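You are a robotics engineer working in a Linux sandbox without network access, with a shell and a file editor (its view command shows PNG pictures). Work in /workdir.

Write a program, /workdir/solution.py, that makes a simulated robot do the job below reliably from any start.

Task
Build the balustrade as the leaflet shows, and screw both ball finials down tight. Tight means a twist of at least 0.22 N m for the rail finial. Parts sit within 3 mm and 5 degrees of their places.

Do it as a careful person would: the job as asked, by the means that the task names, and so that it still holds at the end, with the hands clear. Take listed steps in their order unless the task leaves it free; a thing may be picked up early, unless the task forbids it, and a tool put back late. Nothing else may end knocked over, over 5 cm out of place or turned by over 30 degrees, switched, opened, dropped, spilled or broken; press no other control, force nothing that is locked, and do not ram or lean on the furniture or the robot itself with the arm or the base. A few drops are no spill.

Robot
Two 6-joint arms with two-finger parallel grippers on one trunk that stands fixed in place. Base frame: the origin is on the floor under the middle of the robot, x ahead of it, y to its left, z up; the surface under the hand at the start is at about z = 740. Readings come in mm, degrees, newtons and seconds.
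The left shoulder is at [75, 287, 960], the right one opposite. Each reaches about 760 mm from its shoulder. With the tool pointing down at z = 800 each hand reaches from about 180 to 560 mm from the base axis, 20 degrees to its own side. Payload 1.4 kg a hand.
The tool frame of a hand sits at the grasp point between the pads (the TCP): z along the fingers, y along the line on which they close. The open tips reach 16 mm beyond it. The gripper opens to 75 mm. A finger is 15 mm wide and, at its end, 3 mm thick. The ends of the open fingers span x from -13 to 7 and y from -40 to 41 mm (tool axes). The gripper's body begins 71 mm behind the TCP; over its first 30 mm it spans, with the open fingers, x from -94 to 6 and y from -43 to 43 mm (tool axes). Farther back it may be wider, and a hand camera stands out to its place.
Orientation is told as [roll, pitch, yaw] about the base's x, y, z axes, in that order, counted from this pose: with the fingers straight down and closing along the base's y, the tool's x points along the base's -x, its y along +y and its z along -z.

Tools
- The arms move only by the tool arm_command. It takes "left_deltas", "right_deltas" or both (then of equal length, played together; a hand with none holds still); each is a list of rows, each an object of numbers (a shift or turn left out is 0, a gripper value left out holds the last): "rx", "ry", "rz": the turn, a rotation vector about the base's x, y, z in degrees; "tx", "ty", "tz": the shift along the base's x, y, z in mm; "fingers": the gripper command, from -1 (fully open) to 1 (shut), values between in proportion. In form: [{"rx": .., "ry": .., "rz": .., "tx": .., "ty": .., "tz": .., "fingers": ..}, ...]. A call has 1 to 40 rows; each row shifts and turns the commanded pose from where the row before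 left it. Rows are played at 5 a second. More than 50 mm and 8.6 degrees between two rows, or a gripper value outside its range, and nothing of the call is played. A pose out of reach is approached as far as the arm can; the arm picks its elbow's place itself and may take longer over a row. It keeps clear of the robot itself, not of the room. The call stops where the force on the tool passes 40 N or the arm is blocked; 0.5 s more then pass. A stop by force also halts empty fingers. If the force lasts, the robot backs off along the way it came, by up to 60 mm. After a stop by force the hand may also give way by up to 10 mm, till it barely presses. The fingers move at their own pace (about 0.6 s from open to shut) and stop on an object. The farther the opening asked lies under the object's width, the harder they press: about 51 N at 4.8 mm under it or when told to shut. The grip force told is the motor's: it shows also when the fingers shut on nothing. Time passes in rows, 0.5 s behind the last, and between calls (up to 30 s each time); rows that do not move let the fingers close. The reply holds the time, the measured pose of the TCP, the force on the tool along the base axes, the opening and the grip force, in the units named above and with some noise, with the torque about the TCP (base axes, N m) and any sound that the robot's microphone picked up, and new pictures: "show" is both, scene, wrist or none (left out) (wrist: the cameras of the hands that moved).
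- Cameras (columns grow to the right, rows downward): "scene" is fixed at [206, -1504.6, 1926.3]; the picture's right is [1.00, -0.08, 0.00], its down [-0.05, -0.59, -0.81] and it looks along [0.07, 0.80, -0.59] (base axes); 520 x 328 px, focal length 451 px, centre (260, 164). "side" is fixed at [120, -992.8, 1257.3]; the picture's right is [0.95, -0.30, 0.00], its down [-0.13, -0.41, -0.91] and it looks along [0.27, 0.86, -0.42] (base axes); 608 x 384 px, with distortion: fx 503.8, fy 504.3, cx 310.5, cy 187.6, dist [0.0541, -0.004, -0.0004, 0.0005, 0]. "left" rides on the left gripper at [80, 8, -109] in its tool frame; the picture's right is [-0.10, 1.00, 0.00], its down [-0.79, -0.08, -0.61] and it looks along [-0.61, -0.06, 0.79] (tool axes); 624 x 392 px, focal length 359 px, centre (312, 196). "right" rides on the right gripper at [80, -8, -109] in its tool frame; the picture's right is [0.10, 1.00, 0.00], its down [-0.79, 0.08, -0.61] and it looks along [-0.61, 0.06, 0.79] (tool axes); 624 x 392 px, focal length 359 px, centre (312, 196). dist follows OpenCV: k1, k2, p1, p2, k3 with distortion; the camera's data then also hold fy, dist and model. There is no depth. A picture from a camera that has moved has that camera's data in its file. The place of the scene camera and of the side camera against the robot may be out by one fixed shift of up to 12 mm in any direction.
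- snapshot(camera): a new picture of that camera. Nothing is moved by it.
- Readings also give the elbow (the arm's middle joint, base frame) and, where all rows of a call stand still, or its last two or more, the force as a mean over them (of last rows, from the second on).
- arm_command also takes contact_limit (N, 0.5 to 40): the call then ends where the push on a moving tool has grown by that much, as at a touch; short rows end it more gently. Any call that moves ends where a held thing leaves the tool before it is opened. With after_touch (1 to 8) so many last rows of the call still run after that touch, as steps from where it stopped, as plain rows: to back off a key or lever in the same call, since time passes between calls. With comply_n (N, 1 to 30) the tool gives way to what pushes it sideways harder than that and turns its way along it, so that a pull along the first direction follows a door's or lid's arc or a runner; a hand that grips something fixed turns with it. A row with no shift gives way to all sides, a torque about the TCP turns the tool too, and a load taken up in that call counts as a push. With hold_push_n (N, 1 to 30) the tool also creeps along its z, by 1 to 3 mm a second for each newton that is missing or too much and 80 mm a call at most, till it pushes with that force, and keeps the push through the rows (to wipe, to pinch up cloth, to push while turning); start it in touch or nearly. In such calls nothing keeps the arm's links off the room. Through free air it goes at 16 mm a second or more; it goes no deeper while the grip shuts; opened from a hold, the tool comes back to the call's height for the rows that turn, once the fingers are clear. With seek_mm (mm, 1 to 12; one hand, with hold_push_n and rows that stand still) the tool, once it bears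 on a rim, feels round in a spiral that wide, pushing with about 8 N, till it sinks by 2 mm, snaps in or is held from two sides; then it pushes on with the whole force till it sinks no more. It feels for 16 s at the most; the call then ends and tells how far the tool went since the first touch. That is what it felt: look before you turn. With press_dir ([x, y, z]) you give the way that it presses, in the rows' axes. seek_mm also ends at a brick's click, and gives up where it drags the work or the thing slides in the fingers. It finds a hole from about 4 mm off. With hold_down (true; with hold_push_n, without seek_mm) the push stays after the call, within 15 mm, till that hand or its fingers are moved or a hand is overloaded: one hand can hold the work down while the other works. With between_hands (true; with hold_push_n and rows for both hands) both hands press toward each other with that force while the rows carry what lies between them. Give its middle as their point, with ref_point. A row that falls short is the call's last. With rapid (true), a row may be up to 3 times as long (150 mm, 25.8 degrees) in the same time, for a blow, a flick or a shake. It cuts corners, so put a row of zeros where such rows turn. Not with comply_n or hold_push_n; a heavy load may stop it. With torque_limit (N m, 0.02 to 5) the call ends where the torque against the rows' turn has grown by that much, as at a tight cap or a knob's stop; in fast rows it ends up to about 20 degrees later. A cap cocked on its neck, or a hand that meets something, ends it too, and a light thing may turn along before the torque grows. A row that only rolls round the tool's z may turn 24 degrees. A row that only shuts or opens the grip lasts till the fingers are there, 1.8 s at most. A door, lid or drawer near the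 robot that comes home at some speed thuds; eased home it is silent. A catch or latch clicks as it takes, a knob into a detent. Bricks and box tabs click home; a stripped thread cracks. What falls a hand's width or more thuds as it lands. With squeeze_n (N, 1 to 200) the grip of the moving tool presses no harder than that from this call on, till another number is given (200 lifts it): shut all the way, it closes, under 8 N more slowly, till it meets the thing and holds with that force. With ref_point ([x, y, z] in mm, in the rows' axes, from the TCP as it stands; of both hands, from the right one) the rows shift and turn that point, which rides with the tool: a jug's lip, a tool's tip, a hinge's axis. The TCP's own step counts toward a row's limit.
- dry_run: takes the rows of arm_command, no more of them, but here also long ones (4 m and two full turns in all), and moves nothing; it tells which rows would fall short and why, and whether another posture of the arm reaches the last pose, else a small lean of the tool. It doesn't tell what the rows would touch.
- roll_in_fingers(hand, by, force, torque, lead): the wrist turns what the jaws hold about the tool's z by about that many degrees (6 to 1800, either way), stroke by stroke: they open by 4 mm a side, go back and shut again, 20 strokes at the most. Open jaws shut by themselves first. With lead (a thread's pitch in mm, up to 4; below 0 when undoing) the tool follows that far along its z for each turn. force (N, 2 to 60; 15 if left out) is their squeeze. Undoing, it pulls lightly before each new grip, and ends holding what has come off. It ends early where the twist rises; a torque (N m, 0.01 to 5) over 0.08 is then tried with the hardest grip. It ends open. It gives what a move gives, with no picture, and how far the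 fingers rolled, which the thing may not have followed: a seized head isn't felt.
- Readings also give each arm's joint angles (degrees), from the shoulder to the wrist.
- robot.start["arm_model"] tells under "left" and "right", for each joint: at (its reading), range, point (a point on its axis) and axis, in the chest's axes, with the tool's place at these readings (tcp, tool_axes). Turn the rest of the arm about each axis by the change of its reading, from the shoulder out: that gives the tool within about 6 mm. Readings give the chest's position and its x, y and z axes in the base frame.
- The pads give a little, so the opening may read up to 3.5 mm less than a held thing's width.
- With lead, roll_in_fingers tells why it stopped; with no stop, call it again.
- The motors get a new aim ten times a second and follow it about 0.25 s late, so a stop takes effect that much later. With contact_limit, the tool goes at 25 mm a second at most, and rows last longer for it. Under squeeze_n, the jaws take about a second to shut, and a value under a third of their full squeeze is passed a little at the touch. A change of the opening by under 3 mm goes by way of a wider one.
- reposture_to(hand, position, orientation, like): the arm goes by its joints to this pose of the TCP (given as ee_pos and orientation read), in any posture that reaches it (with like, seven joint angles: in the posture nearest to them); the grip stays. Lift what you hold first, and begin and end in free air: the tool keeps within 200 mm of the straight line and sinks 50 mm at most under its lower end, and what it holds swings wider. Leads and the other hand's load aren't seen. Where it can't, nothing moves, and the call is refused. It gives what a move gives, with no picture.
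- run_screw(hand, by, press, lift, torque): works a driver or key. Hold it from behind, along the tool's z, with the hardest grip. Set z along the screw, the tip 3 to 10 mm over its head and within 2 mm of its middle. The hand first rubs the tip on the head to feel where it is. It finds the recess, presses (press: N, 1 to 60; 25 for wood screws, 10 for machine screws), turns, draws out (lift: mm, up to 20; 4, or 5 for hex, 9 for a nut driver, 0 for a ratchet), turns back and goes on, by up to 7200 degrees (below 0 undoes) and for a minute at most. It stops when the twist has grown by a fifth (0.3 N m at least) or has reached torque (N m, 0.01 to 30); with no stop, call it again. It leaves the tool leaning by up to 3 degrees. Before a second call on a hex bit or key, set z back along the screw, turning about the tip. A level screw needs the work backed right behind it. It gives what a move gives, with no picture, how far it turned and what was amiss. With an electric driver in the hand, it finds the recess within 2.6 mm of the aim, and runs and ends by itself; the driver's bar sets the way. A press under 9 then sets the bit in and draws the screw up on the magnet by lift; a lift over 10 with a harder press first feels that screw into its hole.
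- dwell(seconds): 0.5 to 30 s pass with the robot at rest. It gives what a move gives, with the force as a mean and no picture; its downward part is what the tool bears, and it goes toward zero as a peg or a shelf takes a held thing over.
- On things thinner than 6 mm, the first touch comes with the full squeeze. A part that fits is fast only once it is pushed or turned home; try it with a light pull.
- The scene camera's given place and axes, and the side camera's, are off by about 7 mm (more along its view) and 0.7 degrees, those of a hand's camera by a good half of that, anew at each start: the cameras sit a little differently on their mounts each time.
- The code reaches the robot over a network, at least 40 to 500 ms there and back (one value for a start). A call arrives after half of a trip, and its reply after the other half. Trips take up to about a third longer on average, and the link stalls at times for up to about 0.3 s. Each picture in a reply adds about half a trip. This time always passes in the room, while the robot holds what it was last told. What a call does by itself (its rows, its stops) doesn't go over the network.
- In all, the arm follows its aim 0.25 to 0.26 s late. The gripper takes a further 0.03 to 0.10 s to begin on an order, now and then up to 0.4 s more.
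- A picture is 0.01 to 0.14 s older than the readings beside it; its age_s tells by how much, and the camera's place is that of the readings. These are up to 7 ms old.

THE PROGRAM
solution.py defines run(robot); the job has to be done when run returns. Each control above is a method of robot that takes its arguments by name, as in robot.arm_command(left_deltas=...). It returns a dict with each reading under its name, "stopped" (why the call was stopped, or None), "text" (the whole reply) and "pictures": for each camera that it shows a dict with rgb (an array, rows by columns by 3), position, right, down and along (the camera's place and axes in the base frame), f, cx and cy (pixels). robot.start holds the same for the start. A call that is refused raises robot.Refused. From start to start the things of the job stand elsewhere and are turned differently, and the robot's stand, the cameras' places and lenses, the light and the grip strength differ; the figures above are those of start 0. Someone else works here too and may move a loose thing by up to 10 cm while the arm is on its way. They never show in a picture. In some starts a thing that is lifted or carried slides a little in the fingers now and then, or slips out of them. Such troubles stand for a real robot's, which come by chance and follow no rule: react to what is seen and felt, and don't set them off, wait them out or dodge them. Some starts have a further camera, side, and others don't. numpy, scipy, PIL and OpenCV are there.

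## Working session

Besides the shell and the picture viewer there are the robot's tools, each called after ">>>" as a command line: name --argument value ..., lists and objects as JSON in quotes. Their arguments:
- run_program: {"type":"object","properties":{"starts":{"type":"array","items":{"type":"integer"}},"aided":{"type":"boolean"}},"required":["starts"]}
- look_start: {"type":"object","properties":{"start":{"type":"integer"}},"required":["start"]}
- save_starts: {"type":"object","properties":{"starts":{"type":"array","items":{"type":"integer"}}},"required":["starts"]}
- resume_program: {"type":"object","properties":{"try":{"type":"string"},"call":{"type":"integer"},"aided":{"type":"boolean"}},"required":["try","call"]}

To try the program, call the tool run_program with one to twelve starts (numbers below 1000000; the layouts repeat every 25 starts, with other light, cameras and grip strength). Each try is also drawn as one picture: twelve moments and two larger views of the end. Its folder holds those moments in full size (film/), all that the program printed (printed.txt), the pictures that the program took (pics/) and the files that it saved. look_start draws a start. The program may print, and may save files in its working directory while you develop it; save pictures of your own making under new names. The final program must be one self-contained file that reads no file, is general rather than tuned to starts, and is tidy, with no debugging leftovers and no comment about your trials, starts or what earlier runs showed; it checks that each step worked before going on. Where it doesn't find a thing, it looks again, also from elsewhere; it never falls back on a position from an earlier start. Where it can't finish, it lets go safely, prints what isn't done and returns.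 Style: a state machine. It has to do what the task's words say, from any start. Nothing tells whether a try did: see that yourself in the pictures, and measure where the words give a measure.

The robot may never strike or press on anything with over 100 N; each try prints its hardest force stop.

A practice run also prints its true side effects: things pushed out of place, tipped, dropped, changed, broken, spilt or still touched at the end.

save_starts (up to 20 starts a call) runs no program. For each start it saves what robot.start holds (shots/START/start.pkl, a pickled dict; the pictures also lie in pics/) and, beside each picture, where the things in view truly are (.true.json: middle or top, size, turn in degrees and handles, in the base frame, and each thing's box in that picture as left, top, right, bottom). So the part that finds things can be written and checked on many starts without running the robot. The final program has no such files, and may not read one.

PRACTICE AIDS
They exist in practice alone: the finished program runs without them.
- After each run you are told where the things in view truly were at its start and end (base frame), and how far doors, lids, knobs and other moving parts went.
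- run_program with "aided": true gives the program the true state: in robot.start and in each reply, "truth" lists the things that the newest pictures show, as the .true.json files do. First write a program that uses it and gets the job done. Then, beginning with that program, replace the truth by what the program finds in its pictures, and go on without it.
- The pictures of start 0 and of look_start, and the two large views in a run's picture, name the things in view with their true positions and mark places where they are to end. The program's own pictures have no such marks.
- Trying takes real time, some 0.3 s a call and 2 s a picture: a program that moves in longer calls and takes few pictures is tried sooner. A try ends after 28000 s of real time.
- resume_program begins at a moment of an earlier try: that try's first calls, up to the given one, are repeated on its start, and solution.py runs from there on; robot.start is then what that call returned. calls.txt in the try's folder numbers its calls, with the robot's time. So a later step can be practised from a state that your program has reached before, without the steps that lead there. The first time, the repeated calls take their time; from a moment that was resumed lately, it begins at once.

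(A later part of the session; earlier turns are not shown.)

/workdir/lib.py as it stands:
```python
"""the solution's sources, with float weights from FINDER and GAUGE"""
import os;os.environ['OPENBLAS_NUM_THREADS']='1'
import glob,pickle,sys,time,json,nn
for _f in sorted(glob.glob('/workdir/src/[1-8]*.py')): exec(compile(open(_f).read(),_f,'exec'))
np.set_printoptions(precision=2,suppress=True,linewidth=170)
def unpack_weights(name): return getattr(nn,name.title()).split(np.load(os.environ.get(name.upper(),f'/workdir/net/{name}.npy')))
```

```bash
cd /workdir; cat src/70_planner.py src/72_towing.py
```

```text
# ---------------------------------------------------------------- choosing grips and stances

PAD_SPOTS = ((-2, 1, 0.0), (0.5, 6.5, 0.3), (3, 11, 0.8))   # where on the pads a part may be held (x, z), and the cost
LIFT = 45.0                                                 # the hand comes and goes straight down and up by this much
RELAY_COST = 3.0


@dataclass
class Grips:
    """Ways to hold a kind of part: its middle and its axes in tool axes, and what each way costs."""
    centres: np.ndarray
    axes: np.ndarray
    costs: np.ndarray

    @staticmethod
    def all_for(kind):
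        shape = SHAPES[kind]
        leans = np.arange(-85, 86, 5) if shape.reversible or kind == "rail" else np.arange(-175, 181, 5)
        ways = [(tool_axes(0, lean).T, hold, pad) for lean in leans for hold in shape.holds
                for pad in PAD_SPOTS[:3 if shape.height < 40 or abs(lean) > 30 else 1]]
        return Grips(np.array([[x, 0, z] - hold * axes[:, 2] for axes, hold, (x, z, _) in ways]),
                     np.array([axes for axes, _, _ in ways]), np.array([pad[2] for _, _, pad in ways]))

    @staticmethod
    def only(held):
        return Grips(held.centre[None], held.axes[None], np.zeros(1))


def hand_pose(part, held):
    """Where the tool is when the part that it holds in this way is at this pose."""
    axes = part.axes @ held.axes.T
    return part.centre - axes @ held.centre, axes


def opening(kind):
    return 2 * SHAPES[kind].radius + 15


@dataclass
class Stances:
    """For each arm and grip, the best way to hold a part at one pose."""
    part: Part
    costs: np.ndarray
    turns: np.ndarray       # of the part about its bore, or end over end
    drops: np.ndarray       # how far over the pose the hand has to let go


@dataclass
class Move:
    """Which arm takes a part and how, and where it sets it down unless it goes to its seat."""
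    arm: Arm
    part: Part
    grip: Part
    rise: float
    rest: Part = None


class Planner:
    def __init__(self, scene):
        self.scene, self.arms = scene, scene.arms

    @staticmethod
    def strain(arm, places, axes, gap, floors, things):
        """How awkward each pose of the tool is; infinite where it cannot be taken."""
        joints, costs = arm.build.solve(places, axes), np.full(len(places), np.inf)
        room = joint_room(joints)
        ok = np.flatnonzero(room > 4)
        balls = arm.build.balls(joints[ok], gap)
        balls[:, 2 * len(FINGER_BALLS):, 3] += 3
        clear = np.minimum(clearance(balls, floors, 14) + 1.8, clearance(balls, things + ROBOT_BODY, 15))
        stretch = np.maximum(-35 - joints[ok, 2], 0) / 15
        costs[ok] = np.where(clear > 3, 6 / np.maximum(clear, 3) + 5 / room[ok] + stretch, np.inf)
        return costs

    def stances(self, part, grips, things, rise=LIFT, drops=(0,), wanted=True, step=12, sweep=1):
        """Tries the hand all round the part; it must be able to turn back by `sweep` steps from there."""
        turns = about(2, np.arange(0, 360, 180 if part.kind == "rail" else step))
        if part.shape.reversible:
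            turns = np.concatenate([turns, turns @ about(0, 180)])
        axes = (part.axes @ turns)[:, None] @ inverse(grips.axes)
        places, floors = part.centre - apply(axes, grips.centres), self.scene.floors()
        costs, heights = np.full((2, 2) + axes.shape[:2], np.inf)
        for arm, cost, height, live in zip(self.arms, costs, heights, np.broadcast_to(wanted, (2, len(grips.costs)))):
            live = live & (axes[..., 2, 2] < -0.25) & (norm(part.centre[:2] - arm.build.root[:2]) < 740)
            above = np.full(live.shape, np.inf)
            above[live] = self.strain(arm, places[live] + rise * UP, axes[live], opening(part.kind), floors, things)
            for drop in drops:
                live = np.isfinite(above) & np.isinf(cost)
                below = self.strain(arm, places[live] + drop * UP, axes[live], opening(part.kind), floors, things)
                cost[live], height[live] = np.maximum(above[live], below) + drop / 25, drop
        costs = np.max([np.roll(costs, shift, 1) for shift in range(sweep)], 0)
        best = costs.argmin(1)
        return Stances(part, costs.min(1), turns[best], np.take_along_axis(heights, best[:, None], 1)[:, 0])

    def rise_from(self, part):
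        """How far a part has to go up to be free."""
        if not self.scene.on_axis(part.centre):
            return LIFT
        seat = min(self.scene.open_seats(part.kind), key=lambda seat: norm(self.scene.base.point(seat.x, seat.z) - part.centre))
        return max(LIFT, TABLE_Z + seat.hover - part.centre[2])

    def picking(self, part, grips):
        return self.stances(part, grips, self.scene.things(part.marks) + [part.solid()], self.rise_from(part))

    def fitting(self, seat, grips, wanted=True):
        part = self.scene.base.seated(seat)
        drops = [drop for drop in (0, 6, 15, 30, 45, 60, 80, 100) if drop == 0 or seat.z + drop < seat.entry - 14]
        if seat.kind in ("rod", "rail", "finial"):
            drops = drops[:1]
        occupant = self.scene.occupant(seat)
        things = self.scene.things(occupant.marks if occupant else ()) + [part.solid()]
        return self.stances(part, grips, things, seat.hover - seat.z, drops, wanted, sweep=7 if seat.kind == "finial" else 1)

    def rests(self, kind, lying, without):
        """Poses, spread over the bare bench, in which a part could be set down."""
        things, shape = self.scene.things(without), SHAPES[kind]
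        spots = self.scene.floor.bare_spots()
        spots = spots[(reach_to(spots).min(1) < 560) & (reach_to(spots).min(1) > 230)]
        around = np.c_[spots + 30 * UP, np.full(len(spots), 25)][:, None]
        room = clearance(around, things + self.scene.base.footing() + ROBOT_BODY, 90)
        ranks, chosen = room - 0.25 * np.maximum(reach_to(spots).max(1) - 480, 0), []
        ranks[room < 20] = -np.inf
        while len(chosen) < (5 if lying else 14) and np.isfinite(ranks).any():
            chosen.append(spots[ranks.argmax()])
            ranks[norm(spots - chosen[-1]) < (130 if lying else 75)] = -np.inf
        if not lying:
            return [Part(kind, spot + shape.height / 2 * UP, np.eye(3)) for spot in chosen]
        height, tip = (shape.height / 2, 0) if kind == "rail" else (shape.radius, 90)
        parts = [Part(kind, spot + height * UP, about(2, yaw) @ about(1, tip)) for spot in chosen
                 for yaw in np.arange(0, 180 if shape.reversible or kind == "rail" else 360, 45)]
        return [part for part in parts if clearance(part.balls(), things) > 12
                and clearance(part.balls() + [0, 0, 4, 0], self.scene.floors()) > 0]

    def resting(self, part, grips, lying, wanted=True):
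        things = self.scene.things(part.marks)
        return [self.stances(rest, grips, things + [rest.solid()], wanted=wanted, step=20)
                for rest in self.rests(part.kind, lying, part.marks)]

    @staticmethod
    def cheapest(start, ends, grips):
        """The least cost from a start to one of the ends, given with their onward costs: cost, end, arm and grip."""
        if not ends:
            return np.inf, None, 0, 0
        totals = np.array([start.costs + end.costs + grips.costs + onward for end, onward in ends])
        end, arm, grip = np.unravel_index(totals.argmin(), totals.shape)
        return totals.min(), ends[end][0], arm, grip

    def move(self, start, grips, arm, grip, rest):
        return Move(self.arms[arm], start.part.turned(start.turns[arm, grip]),
                    Part(start.part.kind, grips.centres[grip], grips.axes[grip]), self.rise_from(start.part), rest)

    def route(self, part, seat):
        """The next move on a part's best way to its seat, by way of rests where one grip cannot do it."""
        grips, long = Grips.all_for(part.kind), part.kind in ("rod", "rail")
        start = self.picking(part, grips)
        ready = long or part.tilt < 1
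        if ready:
            cost, _, *how = self.cheapest(start, [(self.fitting(seat, grips, np.isfinite(start.costs)), 0)], grips)
            if cost < 8:
                return self.move(start, grips, *how, None)
        if np.isfinite(start.costs).any():
            finish, relays = self.fitting(seat, grips), []
            rests = self.resting(part, grips, long)
            for round_ in range(2 if long else 3):
                rests, onward = (rests, relays + [(finish, 0)]) if round_ < 2 else (self.resting(part, grips, True), relays)
                relays = relays + [(rest, self.cheapest(rest, onward, grips)[0] + RELAY_COST) for rest in rests]
                cost, end, *how = self.cheapest(start, relays + [(finish, 0)] * int(ready), grips)
                if np.isfinite(cost):
                    return self.move(start, grips, *how, None if end is finish else end.part)
        return self.clearing(part)

    def clearing(self, part):
        """A move that takes a neighbour away from a part which the hand cannot get at."""
        others = [other for kind in ROUND_KINDS for other in self.scene.loose(kind) if other.marks != part.marks]
        for other in sorted(others, key=lambda other: part.solid().distance(other.centre)):
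            if part.solid().distance(other.centre) < 150:
                with suppress(Trouble):
                    return self.removal(other, [part.solid()])
        raise Trouble(f"there is no way to take the {part.kind} to its seat")

    def removal(self, part, avoided):
        grips = Grips.all_for(part.kind)
        start = self.picking(part, grips)
        ends = [(rest, 2.0 * lying) for lying in {False, bool(part.tilt > 50)}
                for rest in self.resting(part, grips, lying, np.isfinite(start.costs))
                if clearance(rest.part.balls(), avoided, 200) > 150]
        cost, end, *how = self.cheapest(start, ends, grips)
        if np.isinf(cost):
            raise Trouble(f"the {part.kind} cannot be moved aside")
        return self.move(start, grips, *how, end.part)

    def with_held(self, arm):
        """The grip that an arm has, as the only one to be tried."""
        return Grips.only(arm.held), np.array([[each is arm] for each in self.arms])

    def way_in(self, arm, seat):
        """How to turn the held part for its seat, and how far over the seat to let go; None if it cannot be done."""
        stances, index = self.fitting(seat, *self.with_held(arm)), (self.arms.index(arm), 0)
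        return (stances.turns[index], stances.drops[index]) if np.isfinite(stances.costs[index]) else None

    def way_down(self, arm, rest):
        """The pose in which to set the held part down: at this rest if that can be done, or else at the best one."""
        (grips, wanted), index = self.with_held(arm), (self.arms.index(arm), 0)
        choices = [lambda: [self.stances(rest, grips, self.scene.things(), wanted=wanted)] if rest else [],
                   lambda: self.resting(arm.held, grips, False, wanted) if arm.held.kind in ROUND_KINDS else [],
                   lambda: self.resting(arm.held, grips, True, wanted)]
        for choice in choices:
            best = min(choice(), key=lambda stances: stances.costs[index], default=None)
            if best and np.isfinite(best.costs[index]):
                return best.part.turned(best.turns[index])
        raise Trouble(f"there is no place to set the {arm.held.kind} down")

    def part_for(self, seat):
        """The part that lies best for a seat, with the other seats of its kind in mind."""
        base, seats, parts = self.scene.base, self.scene.open_seats(seat.kind), self.scene.loose(seat.kind)
        far = [np.maximum(reach_to(points), 420) ** 2 for points in ([part.centre for part in parts],
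                                                                     [base.point(each.x, 0) for each in seats])]
        hanging = [[self.scene.on_axis(part.centre, [each.x]) for each in seats] for part in parts]
        pairs = linear_sum_assignment((far[0][:, None] + far[1]).min(2) * np.logical_not(hanging))
        return next((parts[i] for i, j in zip(*pairs) if seats[j] is seat), parts[0])

    def orbit(self, ball, gap):
        """The arm, lean and longest run of azimuths with which a hand can be turned round a ball."""
        floors, things, best = self.scene.floors(), self.scene.things(), (0, None, 0, ())
        for arm in self.arms:
            azimuths = heading(ball - arm.build.root) + np.arange(100, -101, -4)
            for lean in range(0, 61, 5):
                axes = tool_axes(azimuths, lean)
                costs = np.max([self.strain(arm, ball + rise * UP - axes @ [-2, 0, 3], axes, gap, floors, things)
                                for rise in (0, LIFT)], 0)
                edges = np.flatnonzero(np.diff(np.r_[0, costs < 2.3, 0])).reshape(-1, 2)
                for first, last in edges:
                    merit = last - first - lean / 5 - 5 * costs[first:last].mean()
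                    if last - first > 8 and (merit > best[0] or not best[1]):
                        best = merit, arm, lean, azimuths[first:last]
        if not best[1]:
            raise Trouble("no hand can be turned round the finial")
        return best[1:]


# ---------------------------------------------------------------- bringing the base within reach

POST_REACH = 585.0      # farthest from a shoulder at which a finial can be set on and turned
TOW_HEIGHT, TOW_REACH = 112.0, 700.0


def posts_of(poses):
    along = about(2, poses[..., 2])[..., :2, 0]
    return poses[..., None, :2] + along[..., None, :] * [[-POST_X], [POST_X]]


def towed(poses, ends, pulls):
    """Where bases come to stand when one post is pulled along a line and the other trails behind."""
    ahead = poses[..., 2] + 90 * (1 - ends)
    lag = np.radians((ahead - heading(pulls) + 180) % 360 - 180)
    after = np.degrees(2 * np.arctan(np.tan(lag / 2) * np.exp(-norm(pulls) / (2 * POST_X))) - lag)
    lever = [POST_X * about(2, angle)[..., :2, 0] for angle in (ahead, ahead + after)]
    return np.concatenate([poses[..., :2] + lever[0] + pulls - lever[1], (poses[..., 2] + after)[..., None]], -1)


class Towing:
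    """Plans how to slide the base over the table, by its posts, to where all of it can be worked on."""

    OUTLINE = np.array([[x + dx, y, 8, 10] for x in (-POST_X, POST_X) for dx in (-23, 23) for y in (-56, -19, 19, 56)]
                       + [[x, y, 18, 10] for x in (-80, -40, 0, 40, 80) for y in (-18, 18)], float)

    def __init__(self, scene):
        self.scene, self.arms = scene, scene.arms

    def awkwardness(self, poses, spare=0.0):
        """By how many mm, roughly, bases at these poses are out of comfortable reach."""
        beyond = np.maximum(reach_to(posts_of(poses)).min(-1) - POST_REACH + spare, 0).sum(-1)
        near, railed = np.flatnonzero(beyond == 0), np.zeros(len(poses), bool)
        axes = tool_axes(poses[near, 2, None, None] + [[0], [180]], [0, 10, 20, 30, 35])
        middles = np.c_[poses[near, :2], np.full(len(near), TABLE_Z + ROD_TOP + 65)][:, None, None]
        for arm in self.arms:
            railed[near] |= (joint_room(arm.build.solve(middles, axes)) > 7 + spare / 4).any((1, 2))
        return beyond + 30 * ~railed

    def outline(self, poses):
        centres = self.OUTLINE[:, :3] @ inverse(about(2, poses[..., 2])) + (poses * FLAT + TABLE_Z * UP)[..., None, :]
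        return np.concatenate([centres, np.broadcast_to(self.OUTLINE[:, 3:], centres.shape[:-1] + (1,))], -1)

    def openings(self, parts):
        """First pulls (post -1 or 1, and shift) of the best short series of pulls, found by a beam search."""
        scene = self.scene
        fixed = sum(scene.furniture.values(), []) + [part.solid() for kind in ("rod", "rail") for part in scene.loose(kind)]
        ends, angles, lengths = (grid.ravel() for grid in np.meshgrid([-1, 1], np.arange(0, 360, 15), [35, 65, 100, 140, 190]))
        pulls = lengths[:, None] * about(2, angles)[:, :2, 0]
        poses, spent, firsts, outcomes = scene.base.pose[None], np.zeros(1), None, np.full(len(pulls), np.inf)
        for _ in range(5):
            old, way = (grid.ravel() for grid in np.mgrid[:len(poses), :len(pulls)])
            post = posts_of(poses)[old, (ends[way] + 1) // 2]
            reaches = np.array([reach_to(post), reach_to(post + pulls[way])])
            keep = ((reaches.max(0) < TOW_REACH) & (reaches.min(0) > 340)).any(1)
            old, way, stretch = old[keep], way[keep], np.maximum(reaches.max(0).min(1)[keep] - 620, 0)
            path = towed(poses[old, None], ends[way, None], pulls[way, None] * np.linspace(0.25, 1, 4)[:, None])
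            outline = self.outline(path)
            keep = clearance(outline, fixed, 20).min(1) > np.minimum(16, clearance(self.outline(poses), fixed)[old] - 1)
            if not keep.any():
                break
            old, way, poses, outline = old[keep], way[keep], path[keep, -1], outline[keep]
            blockers = sum(clearance(outline, [part.solid()], 15).min(1) < 14 for part in parts)
            spent = spent[old] + 1 + lengths[way] / 150 + stretch[keep] / 80 + blockers
            firsts, left = way if firsts is None else firsts[old], self.awkwardness(poses, 25)
            np.minimum.at(outcomes, firsts, spent + left / 4 + 5 * (left > 0))
            if outcomes.min() < spent.min() + 1.2:
                break
            order = np.argsort(spent + left / 40)
            order = order[np.sort(np.unique(np.round(poses[order] / [30, 40, 10]), axis=0, return_index=True)[1])[:80]]
            poses, spent, firsts = poses[order], spent[order], firsts[order]
        return [(ends[way], pulls[way]) for way in np.argsort(outcomes)[:20] if np.isfinite(outcomes[way])]

    def next_pull(self):
        """The post and the pull to go on with, and the parts that have to be moved out of their way first."""
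        parts = [part for kind in ROUND_KINDS for part in self.scene.loose(kind)]
        for end, pull in self.openings(parts):
            outline = self.outline(towed(self.scene.base.pose, end, pull * np.linspace(0.1, 1, 10)[:, None]))
            with suppress(NoWay):
                return (*self.hold_for(end, pull), end, pull), [
                    part for part in parts if clearance(outline, [part.solid()]).min() < 14]
        raise Trouble("the base cannot be brought nearer")

    def hold_for(self, end, pull):
        """The arm and the tool's axes with which a post can be held all along a pull."""
        scene, best = self.scene, (np.inf, None, None)
        shares, floors, things = np.linspace(0, 1.1, 5), scene.floors(), scene.things()
        start, loose = scene.base.point(end * POST_X, TOW_HEIGHT), things[len(scene.fixtures()):] + scene.furniture["leaflet"]
        for arm in self.arms:
            azimuths, leans = np.meshgrid(heading(start + np.r_[pull, 0] / 2 - arm.build.root) + np.arange(-60, 61, 10), [50, 55, 60, 65, 70])
            axes = tool_axes(azimuths.ravel(), leans.ravel())
            stops = [(start + 110 * UP, things)] + [
                (start + share * np.r_[pull, 0], loose + Base(towed(scene.base.pose, end, share * pull)).posts()) for share in shares]
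            costs = np.max([Planner.strain(arm, np.tile(place, (len(axes), 1)), axes, 50, floors, solids) for place, solids in stops], 0)
            best = min(best, (costs.min(), arm, axes[costs.argmin()]), key=lambda entry: entry[0])
        if not best[1]:
            raise NoWay("no hand can hold the base's post")
        return best[1:]
```

```bash
cd /workdir; cat src/75_lookout.py src/78_hands.py
```

```text
# ---------------------------------------------------------------- looking round

PARKED = np.array([70.0, -10, -10, -20, 0, 0])
SURVEY = np.array([[40.0, -10, 15, -10, 5, 0], [25, 0, 20, -25, -40, 105], [-10, 10, 5, -20, -30, 85], [0, 0, 5, -15, 5, 10],
                   [-65, 0, 20, -15, 40, -95], [-30, -5, 25, -35, 45, -100], [-10, 25, -25, -15, 0, -105],
                   [20, 20, -15, -10, 20, -105], [20, 30, -20, -10, 40, -80]])
# The space that things on the bench may fill, as long as nothing is known of them.
UNSEEN = [Solid(np.array([400.0, 0, 850]), (700, 1200, 105)), Solid(np.array([820.0, 0, 900]), (400, 1200, 110))]
PICTURE_SPOTS = ((-0.4, -0.25), (0, -0.25), (0.4, -0.25))     # clear of the fingers


def mirrored(joints, arm):
    return joints * np.where([1, 0, 0, 0, 1, 1], arm.build.side, 1)


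class Lookout:
    """Takes the hand cameras to where they see what is asked."""

    def __init__(self, scene):
        self.scene, self.arms = scene, scene.arms

    def look(self, arm):
        return self.scene.absorb(arm.picture())

    def park(self, arm, solids=None):
        goal = mirrored(PARKED, arm)
        if np.abs(arm.goal - goal).max() > 1:
            arm.travel(goal, solids or self.scene.solids())

    def engage(self, arm):
        """Gets the other arm out of this one's way, unless it holds a part."""
        if not arm.other.held:
            self.park(arm.other)
        return arm

    def survey(self):
        views = []
        for arm in self.arms:
            self.park(arm, UNSEEN)
        for arm in self.arms:
            for joints in mirrored(SURVEY, arm):
                with suppress(Trouble):
                    arm.travel(joints, UNSEEN, 15, gap=0, rest=1)
                    views.append(arm.picture())
            self.park(arm, UNSEEN)
        self.scene.calibrate(views)
        self.scene.fit_furniture()

    def inspect(self, point, slope=65, distances=(170, 230), across=0 * UP):
        """A picture of a point by a free hand, from about this slope and, if that can be, across this direction."""
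        solids = self.scene.solids() + ([] if self.scene.base else UNSEEN)
        active = [np.abs(arm.goal - mirrored(PARKED, arm)).max() > 1 for arm in self.arms]
        for index in np.argsort(reach_to(point) - 120 * np.array(active) + RANDOM.normal(0, 25, 2)):
            arm = self.arms[index]
            if arm.held:
                continue
            self.engage(arm)
            for farther in (1, 1.6):
                joints, eyes = arm.viewpoints(point, farther * np.array(distances), PICTURE_SPOTS, solids)
                if len(joints):
                    costs = (np.abs(joints - arm.goal).max(1) / 70 + self.hindrance(arm, point, eyes, slope, across)
                             + RANDOM.exponential(0.4, len(joints)))
                    for best in np.argsort(costs)[:3]:
                        with suppress(NoWay):
                            arm.travel(joints[best], solids, rest=1)
                            return self.look(arm)
        raise NoWay("no camera can be brought to look there")

    def hindrance(self, arm, point, eyes, slope, across):
        sights = unit(eyes - point)
        lines = np.linspace(point + 45 * sights, eyes, 16, axis=1)
        lines = np.concatenate([lines, np.full(lines.shape[:2] + (1,), 4.0)], -1)
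        hidden = np.minimum(clearance(lines, self.scene.things() + ROBOT_BODY), arm.room_from_other(lines)) < 2
        return (4 * hidden + np.abs(90 - angle_between(sights, UP) - slope) / 15
                + 2.5 * (unit(sights * FLAT) @ unit(across * FLAT)) ** 2 + norm(eyes - point) / 150)

    def search(self, hint):
        """Looks at the place nearest to the hint where a part could lie unseen; False if there is none left."""
        places = self.scene.floor.hiding_places()
        places = places[reach_to(places).min(1) < 720]
        known = self.scene.things() + ROBOT_BODY + (self.scene.base.footing() if self.scene.base else [])
        places = places[clearance(np.c_[places, np.zeros(len(places))][:, None], known, 30) > 22]
        if not len(places):
            return False
        place = places[norm((places - hint) * FLAT).argmin()]
        with suppress(NoWay):
            self.inspect(place, 70, (260, 330))
        self.scene.floor.give_up_around(place)
        return True


# ---------------------------------------------------------------- handling parts

FULL_SQUEEZE, LIGHT_SQUEEZE = 200, 15
THREAD_PITCH, THREAD_LENGTH = 1.25, 10.0
TIGHT_ENOUGH = 0.32     # N m over the arm's own friction


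def width_fits(kind, gap):
    return 0.7 * 2 * SHAPES[kind].radius - 3 < gap < 2 * SHAPES[kind].radius + 3


class Hands:
    """The skills; each raises Trouble where what it sees or feels is not as it should be."""

    def __init__(self, scene, planner, lookout):
        self.scene, self.planner, self.lookout = scene, planner, lookout

    def come_over(self, arm, place, axes, **options):
        self.lookout.engage(arm).travel(arm.build.solve(place, axes), self.scene.solids(), rest=1, **options)

    def pick(self, move):
        arm, scene, kind = move.arm, self.scene, move.part.kind
        place, axes = hand_pose(move.part, move.grip)
        self.come_over(arm, place + move.rise * UP, axes, gap=opening(kind), squeeze_n=FULL_SQUEEZE)
        arm.settle(place + 28 * UP, axes, 15 * UP, 1.5, tries=2)
        view = self.lookout.look(arm)
        part = scene.refreshed(move.part)
        if view.bare_at(part.centre) or norm(part.centre - move.part.centre) > 6:
            raise Trouble(f"the {kind} is no longer where it was")
        place, axes = hand_pose(part, move.grip)
        if norm(arm.settle(place, axes, 20 * UP, tries=4)) > 4:
            raise Trouble(f"the fingers do not get round the {kind}")
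        if not width_fits(kind, arm.grip(SHUT)):
            raise Trouble(f"the fingers have not closed on the {kind}")
        scene.take_up(arm, part)
        arm.weight = part.shape.weight
        arm.slide(place + move.rise * UP, step=10, rest=1)

    def study_load(self, arm, helped, spots=()):
        """Finds how the part sits in the fingers, with the other hand's camera if need be. True if it was seen."""
        scene, marks = self.scene, arm.held.marks[arm.held.kind == "rod":]
        before = scene.chart.pictures
        for sliding in (1, 8):
            scene.allow_sliding(arm, sliding)
            sight = self.lookout.look(arm).camera()[1][:, 2]
            if helped or not scene.fresh(marks):
                for spot in spots or [scene.chart.place(mark) for mark in marks]:
                    with suppress(NoWay):
                        self.lookout.inspect(spot, 45 if arm.held.kind == "rail" else 28, across=sight)
            if min(mark.seen for mark in marks) > before:
                break
        self.lookout.engage(arm)
        if not width_fits(arm.held.kind, arm.gap):
            raise Trouble(f"the {arm.held.kind} has left the fingers")
        arm.held = scene.refreshed(arm.held)

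    def release(self, arm, lands, height):
        """Lets go without strain in the arm, and rises until the part, were it still held, would be at this height."""
        rise = height - (arm.pose()[0] + arm.pose()[1] @ arm.held.centre)[2]
        part = self.scene.let_go(arm, lands)
        arm.relax(fingers=fingers_for(opening(part.kind)), rest=3)
        arm.slide(arm.aimed_pose()[0] + rise * UP, step=15)
        return part

    def set_down(self, arm, rest):
        rest = self.planner.way_down(arm, rest)
        place, axes = hand_pose(rest, arm.held)
        self.come_over(arm, place + LIFT * UP, axes)
        self.study_load(arm, False)
        place, axes = hand_pose(rest, arm.held)
        arm.settle(place + 8 * UP, axes, 20 * UP, 1.5, tries=3)
        arm.slide(place - 1.5 * UP, step=3, rest=1)
        self.release(arm, rest, rest.centre[2] + LIFT)

    def fit(self, arm, seat, turned, drop, helped):
        """Puts the held part in its seat, letting go `drop` over it. False if the way in has to be planned anew."""
        scene = self.scene

        def pose(height):
            return hand_pose(scene.on_line(seat, height).turned(turned), arm.held)

        planned, before = pose(seat.hover), scene.chart.pictures
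        self.come_over(arm, *planned)
        scene.loosen_base(0.5)
        ends = (-POST_X, POST_X) if seat.kind == "rail" else (seat.x,)
        self.study_load(arm, helped or seat.kind in ("rod", "rail"), [scene.base.point(x, seat.top + 20) for x in ends])
        if max(mark.seen for mark in scene.base_marks()) <= before:
            self.look_at_base(25)
        place, axes = pose(seat.hover)
        if norm(place - planned[0]) > 6 or norm(turn_vector(axes @ planned[1].T)) > 4:
            return False
        arm.settle(*pose(seat.entry + 4), 15 * UP, 0.5, tries=6)
        if seat.kind == "finial":
            self.start_thread(arm, *pose(seat.entry - 5))
        elif not self.lower(arm, pose, seat.entry - 10, seat.z + (drop or -1.5)):
            arm.relax()
            arm.slide(*pose(seat.hover), step=10)
            scene.loosen_base(1.5)
            raise Trouble(f"the {seat.kind} does not go in")
        self.release(arm, scene.on_line(seat, seat.z + THREAD_LENGTH * (seat.kind == "finial")), TABLE_Z + seat.hover)
        scene.loosen_base(1.0)
        return True

    def look_at_base(self, doubt):
        """Finds the base again, wherever near its old place it now stands."""
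        self.scene.loosen_base(doubt)
        for _ in range(4):
            self.lookout.inspect(self.scene.base.point(0, 110), 45, (300, 360), self.scene.base.axes[:, 0])
            if self.scene.fresh(self.scene.chart.of("base")):
                return
        raise Trouble("the base is not to be seen")

    def lower(self, arm, pose, first, last):
        """Goes down by stages, working the part loose where it catches. False if it stays caught."""
        for stage, height in enumerate(np.linspace(first, last, 2 + int((first - last) / 25))):
            place, axes = pose(height)
            arm.slide(place, axes, step=8 if stage else 3.5, rest=1)
            for radius in (2, 3.5, 5, None):
                if arm.pose()[0][2] < place[2] + 4:
                    break
                if radius is None:
                    return False
                self.wiggle(arm, place, axes, radius)
        return True

    @staticmethod
    def wiggle(arm, place, axes, radius):
        angles = np.arange(0, 450, 30)
        swell = np.minimum(1, np.minimum(angles + 30, angles[-1] - angles) / 60)[:, None]
        twists = about(2, 0.3 * radius * swell[:, 0] * np.sin(np.radians(2 * angles)))
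        arm.follow(arm.build.solve(place + radius * swell * about(2, angles)[:, :, 0], twists @ axes), push=-2 * UP, rest=1)

    @staticmethod
    def start_thread(arm, place, axes):
        arm.slide(place, axes, step=3, rest=1)
        centre, twists = place + axes @ arm.held.centre, about(2, -np.arange(4, 73, 4))
        arm.follow(arm.build.solve(centre + twists @ (place - centre), twists @ axes), rest=1)

    def tighten(self, seat, finial):
        """Turns a finial down stroke by stroke, until the lightly closed fingers slip on it."""
        ball, gap = finial.centre * UP + self.scene.base.point(seat.x, 0) * FLAT + finial.shape.holds[0] * UP, opening("finial")
        lowest = TABLE_Z + seat.z + finial.shape.holds[0]
        arm, lean, azimuths = self.planner.orbit(ball, gap)
        axes = tool_axes(azimuths, lean)
        places = -axes @ [-2, 0, 3]
        self.come_over(arm, ball + places[0] + LIFT * UP, axes[0], gap=gap, squeeze_n=LIGHT_SQUEEZE)
        arm.settle(ball + places[0], axes[0], 20 * UP)
        idle = arm.follow(arm.build.solve(ball + places, axes)[1:], rest=2)[arm.name + "_moment"][2]
        turned, firm = 0.0, 0
        while firm < 2 and turned < 1.6 * 360 * THREAD_LENGTH / THREAD_PITCH:
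            arm.follow(arm.build.solve(ball + places, axes)[-2::-2])
            arm.settle(ball + places[0], axes[0], 6 * UP, 1.5, tries=2)
            if not width_fits("finial", arm.grip(SHUT)):
                raise Trouble("the fingers have not closed on the finial")
            twist = arm.follow(arm.build.solve(ball + places, axes)[1:], rest=2)[arm.name + "_moment"][2] - idle
            firm = firm + 1 if twist > TIGHT_ENOUGH else 0
            arm.relax(fingers=fingers_for(gap), rest=3)
            turned += azimuths[0] - azimuths[-1]
            ball[2] = max(lowest, ball[2] - THREAD_PITCH * (azimuths[0] - azimuths[-1]) / 360)
        arm.slide(arm.aimed_pose()[0] + LIFT * UP)
        self.scene.marked(self.scene.on_line(seat, seat.z), None, 4.0, 0.5)
        self.scene.chart.drop(*finial.marks)
        return firm >= 2

    def tow(self, arm, axes, end, pull):
        """Pulls the base by a post, held so lightly that it can turn in the fingers."""
        scene = self.scene
        start = scene.base.point(end * POST_X, TOW_HEIGHT)
        self.come_over(arm, start + 110 * UP, axes, gap=50, squeeze_n=LIGHT_SQUEEZE)
        arm.slide(start + 20 * UP)
        arm.settle(start, axes, 20 * UP, 1.5, tries=3)
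        if not 17 < arm.grip(SHUT) < 27:
            raise Trouble("the fingers have not closed on the post")
        goal = start + np.r_[pull, 0]
        try:
            arm.slide(goal, step=6, rest=1)
            arm.slide(goal + np.clip((goal - arm.pose()[0]) * FLAT, -30, 30), step=6, rest=1)
            arm.relax(rest=1)
        finally:
            scene.move_base(towed(scene.base.pose, end, (arm.pose()[0] - start)[:2]))
        arm.open_to(50)
        arm.slide(arm.aimed_pose()[0] + 110 * UP)
        self.look_at_base(8)

    def withdraw(self, arm):
        """Opens an empty hand, and rises until hand and load are clear."""
        if not arm.held:
            arm.relax(fingers=fingers_for(arm.gap + 12), rest=3)
        place, axes = arm.aimed_pose()
        path = arm.build.solve(place + np.outer(np.arange(0, 200, 10), UP), axes)
        path = path[np.minimum.accumulate(joint_room(path)) > 0]
        clear = np.flatnonzero(arm.room(path, self.scene.solids()) > 20) if len(path) else ()
        if len(path):
            arm.follow(path[:clear[0] + 1 if len(clear) else None])
```

```bash
cd /workdir; cat src/85_job.py; cat fake.py; cat dbg.py
```

```text
# ---------------------------------------------------------------- the state machine

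class State(Enum):
    SURVEY = auto()
    TAKE_STOCK = auto()
    SEARCH = auto()
    PLACE_BASE = auto()
    CHOOSE = auto()
    PICK = auto()
    SET_DOWN = auto()
    FIT = auto()
    CHECK = auto()
    TIGHTEN = auto()
    RECOVER = auto()
    FINISH = auto()
    DONE = auto()


class Job:
    """Each state is the method of its name, and returns the next state."""

    PATIENCE = 60       # changes of state allowed between two finished seats
    MOST_PULLS = 6

    def __init__(self, robot):
        self.robot, self.arms = robot, [Arm(robot, name) for name in SIDES]
        self.arms[0].other, self.arms[1].other = self.arms[1], self.arms[0]
        self.scene = Scene(self.arms)
        self.planner, self.towing, self.lookout = Planner(self.scene), Towing(self.scene), Lookout(self.scene)
        self.hands = Hands(self.scene, self.planner, self.lookout)
        self.state, self.patience = State.SURVEY, self.PATIENCE
        self.seat = self.move = self.inspected = None
        self.hint = np.array([350.0, 0, TABLE_Z])       # where to begin looking for what is missing
        self.searches = self.pulls = self.attempts = 0

    def advance(self):
        try:
            self.state = getattr(self, self.state.name.lower())()
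        except (Trouble, self.robot.Refused) as trouble:
            print(f"Trouble: {trouble}.")
            self.state = State.RECOVER
        self.patience -= 1
        if self.patience < 0 and self.state is not State.DONE:
            self.state = State.FINISH

    def survey(self):
        for arm in self.arms:
            arm.anchor()
        self.lookout.survey()
        return State.TAKE_STOCK

    def take_stock(self):
        scene = self.scene
        if not scene.base:
            return State.SEARCH
        for seat in scene.open_seats():
            if seat.step == scene.step and seat.kind != "finial" and self.sits(scene.occupant(seat), seat):
                self.fill(seat)
        self.seat = next((seat for seat in scene.seats if seat.kind == "finial" and seat.filled and not seat.tight), None)
        if self.seat:
            return State.TIGHTEN
        if not scene.open_seats():
            return State.FINISH
        if not scene.loose(scene.next_seat().kind) or (scene.missing() and self.searches < 6):
            return State.SEARCH
        awkward = self.towing.awkwardness(scene.base.pose[None])[0] > 0
        return State.PLACE_BASE if awkward and self.pulls < self.MOST_PULLS else State.CHOOSE

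    def search(self):
        self.searches += 1
        self.patience += 1.5
        if not self.lookout.search(self.hint):
            self.scene.floor.searched[:] = False
            self.patience -= 20
        self.scene.fit_furniture()
        return State.TAKE_STOCK

    def place_base(self):
        self.pulls += 1
        self.hands.look_at_base(1)
        pull, blockers = self.towing.next_pull()
        if blockers:
            self.move = self.planner.removal(blockers[0], self.scene.base.footing())
            return State.PICK
        self.hands.tow(*pull)
        self.patience = self.PATIENCE
        return State.TAKE_STOCK

    def choose(self):
        """Takes a close look at the next part, and then plans its move."""
        scene = self.scene
        self.seat = scene.next_seat()
        inspected, self.inspected = self.inspected, None
        for part in scene.loose(self.seat.kind):
            if part.marks == inspected:
                self.move = self.planner.route(part, self.seat)
                return State.PICK
        part, before = self.planner.part_for(self.seat), scene.chart.pictures
        for mark in part.marks:
            if mark in scene.chart.marks:
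                self.lookout.inspect(scene.chart.value(mark))
        for mark in part.marks:
            mark.credit -= 1.0 * (mark.seen <= before)
        if min(mark.seen for mark in part.marks) > before:
            self.inspected = part.marks
        else:
            self.lose_track(part.centre)
        if part.kind == "rail":
            scene.fit_furniture()
        return State.TAKE_STOCK

    def pick(self):
        self.attempts = 0
        self.hands.pick(self.move)
        return State.SET_DOWN if self.move.rest else State.FIT

    def set_down(self):
        self.hands.set_down(self.move.arm, self.move.rest)
        return State.TAKE_STOCK

    def fit(self):
        self.attempts += 1
        way = self.planner.way_in(self.move.arm, self.seat)
        if way is None or self.attempts > 5:
            return State.SET_DOWN
        return State.CHECK if self.hands.fit(self.move.arm, self.seat, *way, helped=self.attempts > 1) else State.FIT

    def sits(self, part, seat, higher=0.0):
        return bool(part) and min(mark.seen for mark in part.marks) >= 0 and -4 < part.centre[2] - TABLE_Z - seat.z < 4 + higher

    def look_at(self, seat):
        """The part that is seen on a seat's line, if any is in three pictures."""
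        scene, before = self.scene, self.scene.chart.pictures
        for _ in range(3):
            marks = scene.base.seated(seat).landmarks()
            self.lookout.inspect(marks[RANDOM.integers(2) * (seat.kind == "rail")][1], 35, across=scene.base.axes[:, 0])
            part = scene.occupant(seat)
            if part and part.marks[0].seen > before:
                return part

    def fill(self, seat):
        seat.filled, self.patience = True, self.PATIENCE
        print(f"Step {seat.step}: the {seat.kind} is in place.")

    def check(self):
        """A part that was felt to go in counts as seated, unless it is seen to hang higher."""
        part = self.look_at(self.seat)
        if part and not self.sits(part, self.seat, (THREAD_LENGTH + 2) * (self.seat.kind == "finial")):
            raise Trouble(f"the {self.seat.kind} is not down in its seat")
        self.fill(self.seat)
        return State.TAKE_STOCK

    def tighten(self):
        part = self.scene.occupant(self.seat) or self.look_at(self.seat)
        if not part:
            self.seat.filled = False
            raise Trouble("the finial is not on its stud")
        firm = self.hands.tighten(self.seat, part)
        part = self.look_at(self.seat)
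        if not firm or (part and not self.sits(part, self.seat)):
            raise Trouble("the finial is not tight yet")
        self.seat.tight, self.patience = True, self.PATIENCE
        return State.TAKE_STOCK

    def lose_track(self, place):
        self.hint, self.searches = place, 0
        self.scene.floor.searched[:] = False

    def recover(self):
        self.inspected = None
        for arm in self.arms:
            lost = arm.held and not width_fits(arm.held.kind, arm.grip(SHUT))
            if lost:
                self.lose_track(arm.pose()[0])
                self.scene.let_go(arm)
            self.hands.withdraw(arm)
            if lost:
                self.lookout.inspect(self.hint * FLAT + (TABLE_Z + 50) * UP, 50, (260, 330))
        if any(arm.held for arm in self.arms):
            return State.SET_DOWN if self.move.rest else State.FIT
        return State.TAKE_STOCK

    def finish(self):
        for arm in self.arms:
            with suppress(Trouble, self.robot.Refused):
                self.hands.withdraw(arm)
                if arm.held:
                    self.hands.set_down(arm, None)
                self.lookout.park(arm)
        for seat in self.scene.seats:
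            if not seat.filled or (seat.kind == "finial" and not seat.tight):
                print(f"Not done: step {seat.step}, the {seat.kind} is not {'tight' if seat.filled else 'in place'}.")
        return State.DONE


def run(robot):
    job = Job(robot)
    while job.state is not State.DONE:
        job.advance()
"""fake.py layouts... : the whole job on a toy robot with synthetic sightings"""
from lib import *
import label,copy,traceback
from scene import PROF
import lib;G=lib.__dict__;VERB=int(os.environ.get('V',0))
class Fake:
    class Refused(Exception): pass
    def __init__(s,n,seed=0):
        f=glob.glob(f'/workdir/lab/*_start{n%25}.an')[0];d=pickle.load(open(f,'rb'));s.Fu=label.static_world(d,n)[0];s.rng=np.random.default_rng(n)
        s.T=copy.deepcopy(pickle.load(open(f[:-2]+'fix','rb'))['things'][-1]);s.start=pickle.load(open(f'/workdir/shots/{n%25}/start.pkl','rb'))
        s.E=np.array(d['E']);s.B={h:Build(SIDES[h],np.r_[e,np.zeros(6)]) for h,e in zip(SIDES,s.E)}
        s.j={h:read_joints(s.start,h) for h in SIDES};s.cmd={h:s.j[h].copy() for h in SIDES};s.gap={h:75. for h in SIDES};s.held={h:None for h in SIDES};s.t=0;s.pics=0;s.notes=[];s.mz=0;s.worst={}
        for t in s.T:
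            if 'axes' not in t: t['axes']=turn_onto(t['axis'])
        s.base=next(t for t in s.T if t['kind']=='base');s.b0=s.base['centre'].copy()
        s.furn=[x for k,v in s.Fu.items() if k!='bench' for x in furniture({'left':'board','right':'board'}.get(k,k),v+(about(2,v[2])@[-5,0,0] if k=='leaflet' else 0))]
        s.slip=float(os.environ.get('SLIP',0))
    def bp(s): return Base(np.r_[s.base['centre'][:2],heading(s.base['axes'][:,0])])
    def pose(s,h): return s.B[h].tool(s.j[h],np.clip((s.cmd[h]-s.j[h])/.5,-1,1))
    def reply(s,stopped=None):
        r=dict(stopped=stopped,text='',clock=s.t)
        for h,g in SIDES.items():
            a=s.j[h];r.update({h+'_joint angles':[-g*a[0],a[1],0,a[2]+90,a[3]+90,g*a[4]+90,g*a[5]],h+'_ee_pos':IDEAL[h].tool(a)[0],h+'_finger_gap':s.gap[h],h+'_moment':[0,0,s.mz],h+'_ft_force':[0,0,0]})
        return r
    def reposture_to(s,hand,**k): s.cmd[hand]=s.j[hand].copy();s.t+=1;return s.reply()
    def fingers(s,h,f):
        gap=(1-f)/2*75;p,A=s.pose(h);H=s.held[h]
        if H and gap>s.gap[h]+1:
            t=H[0];s.held[h]=None
            if t['kind']!='base' and not H[3]: s.land(t)
        elif H: return
        elif gap<s.gap[h]-1:
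            for t in s.T:
                if t['kind']=='base':
                    for e in(-1,1):
                        q=s.bp().point(125*e,0)
                        if norm((q-p)[:2])<8 and p[2]<900 and gap<24: s.held[h]=(t,e,None,0);s.gap[h]=23;return
                    continue
                P=Part(t['kind'],t['centre'],t['axes'])
                if P.solid().distance(p+np.outer([0,6,12],A[:,2])).min()<0 and gap<2*P.shape.radius:
                    c=(t['centre']-p)@A
                    if abs(c[1])>3: s.notes.append(f"off grip {t['kind']} {c.round(1)}")
                    a=A.T@t['axes'];a=turn_onto(EY*np.sign(a[1,1]),a[:,1])@a if t['kind']=='rail' else turn_onto(unit(a[:,2]*[1,0,1]),a[:,2])@a
                    s.held[h]=(t,c*[1,0,1],a,'turns' in t);s.gap[h]=2*P.shape.radius-1.5;return
        s.gap[h]=gap
    def land(s,t,scatter=0):
        k=t['kind'];B=s.bp();sh=SHAPES[k]
        for seat in leaflet_seats():
            e=(t['centre']-B.point(seat.x,seat.z))
            if seat.kind==k and norm(e[:2])<8 and e[2]+seat.z<seat.entry and angle_between(t['axes'][:,2]*(np.sign(t['axes'][2,2]) if sh.reversible else 1),UP)<10:
                s.notes.append(f'{k}:{norm(e[:2]):.1f}/{e[2]:.0f}');t['centre']=B.point(seat.x,seat.z+10*(k=='finial'));t['axes']=B.axes.copy();t['axis']=UP;t['seated']=1
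                if k=='finial': t['turns']=0
                return
        if scatter: t['centre']=t['centre']+np.r_[s.rng.normal(0,30,2),0];t['axes']=about(2,s.rng.uniform(0,360))@about(1,0 if k=='rail' else 90 if k=='rod' else s.rng.choice([0,180]) if k in('cover','collar') else s.rng.choice([0,90,90,180]))
        z=755 if any(f.distance(np.r_[t['centre'][:2],750])<0 for f in s.furn) else 740;up=abs(t['axes'][2,2])>.7
        t['axes']=turn_onto(UP*np.sign(t['axes'][2,2]) if up else unit(t['axes'][:,2]*FLAT),t['axes'][:,2])@t['axes'];t['axis']=t['axes'][:,2];z+=sh.height/2 if up else sh.radius
        s.notes.append(f"({'LOST' if scatter else 'rest'} {k} {'up' if up else 'lying'} {t['centre'][2]-z:.0f})");t['centre']=np.r_[t['centre'][:2],z]
    def arm_command(s,show='none',**k):
        h='left' if 'left_deltas' in k else 'right';s.mz=0;stop=None;J=[]
        for r in k[h+'_deltas']:
            d=np.array([r[x] for x in('tx','ty','tz')]);w=[r[x] for x in('rx','ry','rz')];assert norm(d)<=50 and norm(w)<=8.6,(d,w)
            if 'fingers' in r: s.fingers(h,r['fingers'])
            p0,A0=s.pose(h);p,A=IDEAL[h].tool(s.cmd[h]);s.cmd[h]=c=IDEAL[h].solve(p+d,turn(w)@A);assert np.isfinite(c).all()
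            c=c+SAG;s.j[h]=np.clip(s.j[h],c-FRICTION,c+FRICTION);s.t+=.2;p,A=s.pose(h);H=s.held[h];J.append(s.j[h])
            if H and H[0]['kind']=='base':
                q=towed(s.bp().pose,H[1],(p-p0)[:2]);s.base['centre'][:2]=q[:2];s.base['axes']=about(2,q[2])
            elif H and H[3]:
                t=H[0];t['turns']-=turn_vector(A@A0.T)[2]/360;t['centre'][2]=960+max(0,10-1.25*t['turns']);s.mz=.5*(t['turns']>8)
            elif H:
                t=H[0];t['centre'],t['axes']=p+A@H[1],A@H[2];t['axis']=t['axes'][:,2]
                if norm(d)>15 and s.rng.random()<s.slip: s.held[h]=None;s.gap[h]=0;s.land(t,1);stop='the held thing left the tool';break
        H=s.held[h];S=[TABLE]+s.furn+s.bp().footing()+s.bp().posts()+[Part(t['kind'],t['centre'],t['axes']).solid() for t in s.T if t['kind']!='base' and not(H and H[0] is t)]
        c=clearance(s.B[h].balls(np.array(J),s.gap[h]+4*bool(H)),S).min()
        if c<-1.5 and not(H and H[0]['kind']=='base'): s.notes.append(f'!TOUCH {s.job.state.name} {c:.0f}')
        s.t+=.8;r=s.reply(stop)
        if show!='none': s.pics+=1;s.t+=.5;r['pictures']={h:dict(rgb=np.zeros((392,624,3),'B'),f=359.4)};o='left' if h=='right' else 'right';s.shots=getattr(s,'shots',[])+[(r['pictures'][h]['rgb'],dict(h=h,oj=s.j[o],ogap=s.gap[o],gap=s.gap[h]),s.B[h].camera(s.j[h],np.clip((s.cmd[h]-s.j[h])/.5,-1,1)),copy.deepcopy(s.T))];s.shots=s.shots[-20:]
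        return r
def fake_read(self,view,up,expected=()):
    t0=time.process_time();_,v,(c,R),T=next(x for x in F.shots if x[0] is view.rgb);ids,M=label.render(v,c,R,F.E,F.Fu,T);area=np.bincount(ids.ravel(),minlength=128)[32:32+len(M)];ids=ids[::2,::2]
    view.surfaces=np.dstack([(ids==0)|(ids>127)|(ids==label.ANY)]+[ids==k for k in range(1,6)]+[(ids>5)&(ids<9)]).astype('f');out=[]
    for m,a in zip(M,area):
        k=label.CL[int(m[0])];p=m[1:4].astype(float);dist=norm(p);size=SPANS[k]/dist*180
        if view.shows(p,0) and size>4.5 and a>size**2*(.3 if k in('tip','stud') else .6): out.append(Sighting(k,unit(p+F.rng.normal(0,.3,3)),dist*np.exp(F.rng.normal(0,.015)),.02,unit(m[4:7]+F.rng.normal(0,.03,3)),.9,.9))
    F.render+=time.process_time()-t0;return out
Eye.read=fake_read
if __name__=='__main__':
  for n in map(int,sys.argv[1:]):
    F=Fake(n);F.render=0;G['RANDOM']=np.random.default_rng(n);t0=time.process_time();job=F.job=Job(F);G['print']=lambda *a,**k:F.notes.append('['+a[0][9:]+']') if a[0].startswith('Tro') else 0;import builtins;P=builtins.print
    try:
        while job.state is not State.DONE:
            st=job.state;t1=time.process_time()-F.render;k=len(F.notes);job.advance()
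            if st in(State.SEARCH,State.PLACE_BASE): F.notes.append(st.name[0])
            if st is State.CHOOSE and job.state is State.PICK: m=job.move;F.notes.append('%s%d'%(m.arm.name[0].upper(),round(np.degrees(np.arctan2(-m.grip.axes[0,2],-m.grip.axes[2,2])))))
            if sum(x[0]=='[' for x in F.notes)>int(os.environ.get('MAXT',2)): break
            if VERB: P('%5.0f'%F.t,st.name,'cpu %.1f'%(time.process_time()-F.render-t1),*F.notes[k:],flush=True)
    except Exception: traceback.print_exc()
    F.notes=[x for x in F.notes if not(':' in x and '[' not in x and float(x.split(':')[1].split('/')[0])<1.6 and abs(int(x.split('/')[1]))<20)]
    if os.environ.get('DUMP'): F.shots=0;pickle.dump((F,job),open('/tmp/job.pkl','wb'))
    P(n,'seated',sum('seated' in t for t in F.T),'t %.0f pics %d cpu %.0f'%(F.t,F.pics,time.process_time()-t0-F.render),'base',(F.base['centre']-F.b0)[:2].round(),*F.notes,flush=True)
from fake import *
import fake
for n in map(int,sys.argv[1:]):
    fake.F=F=Fake(n);F.render=0;job=F.job=Job(F);job.advance();T=job.towing;sc=job.scene
    print(n,sc.base.pose,T.awkwardness(sc.base.pose[None]))
    for i in range(6):
        if T.awkwardness(sc.base.pose[None])[0]==0: break
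        t0=time.time();(a,ax,end,pull),bl=T.next_pull();a=a.name,round(angle_between(ax[:,2],-UP)),round(time.time()-t0,1)
        sc.move_base(towed(sc.base.pose,end,pull));print('  ',end,pull,[b.kind for b in bl],a,sc.base.pose,T.awkwardness(sc.base.pose[None]),T.awkwardness(sc.base.pose[None],15))
```

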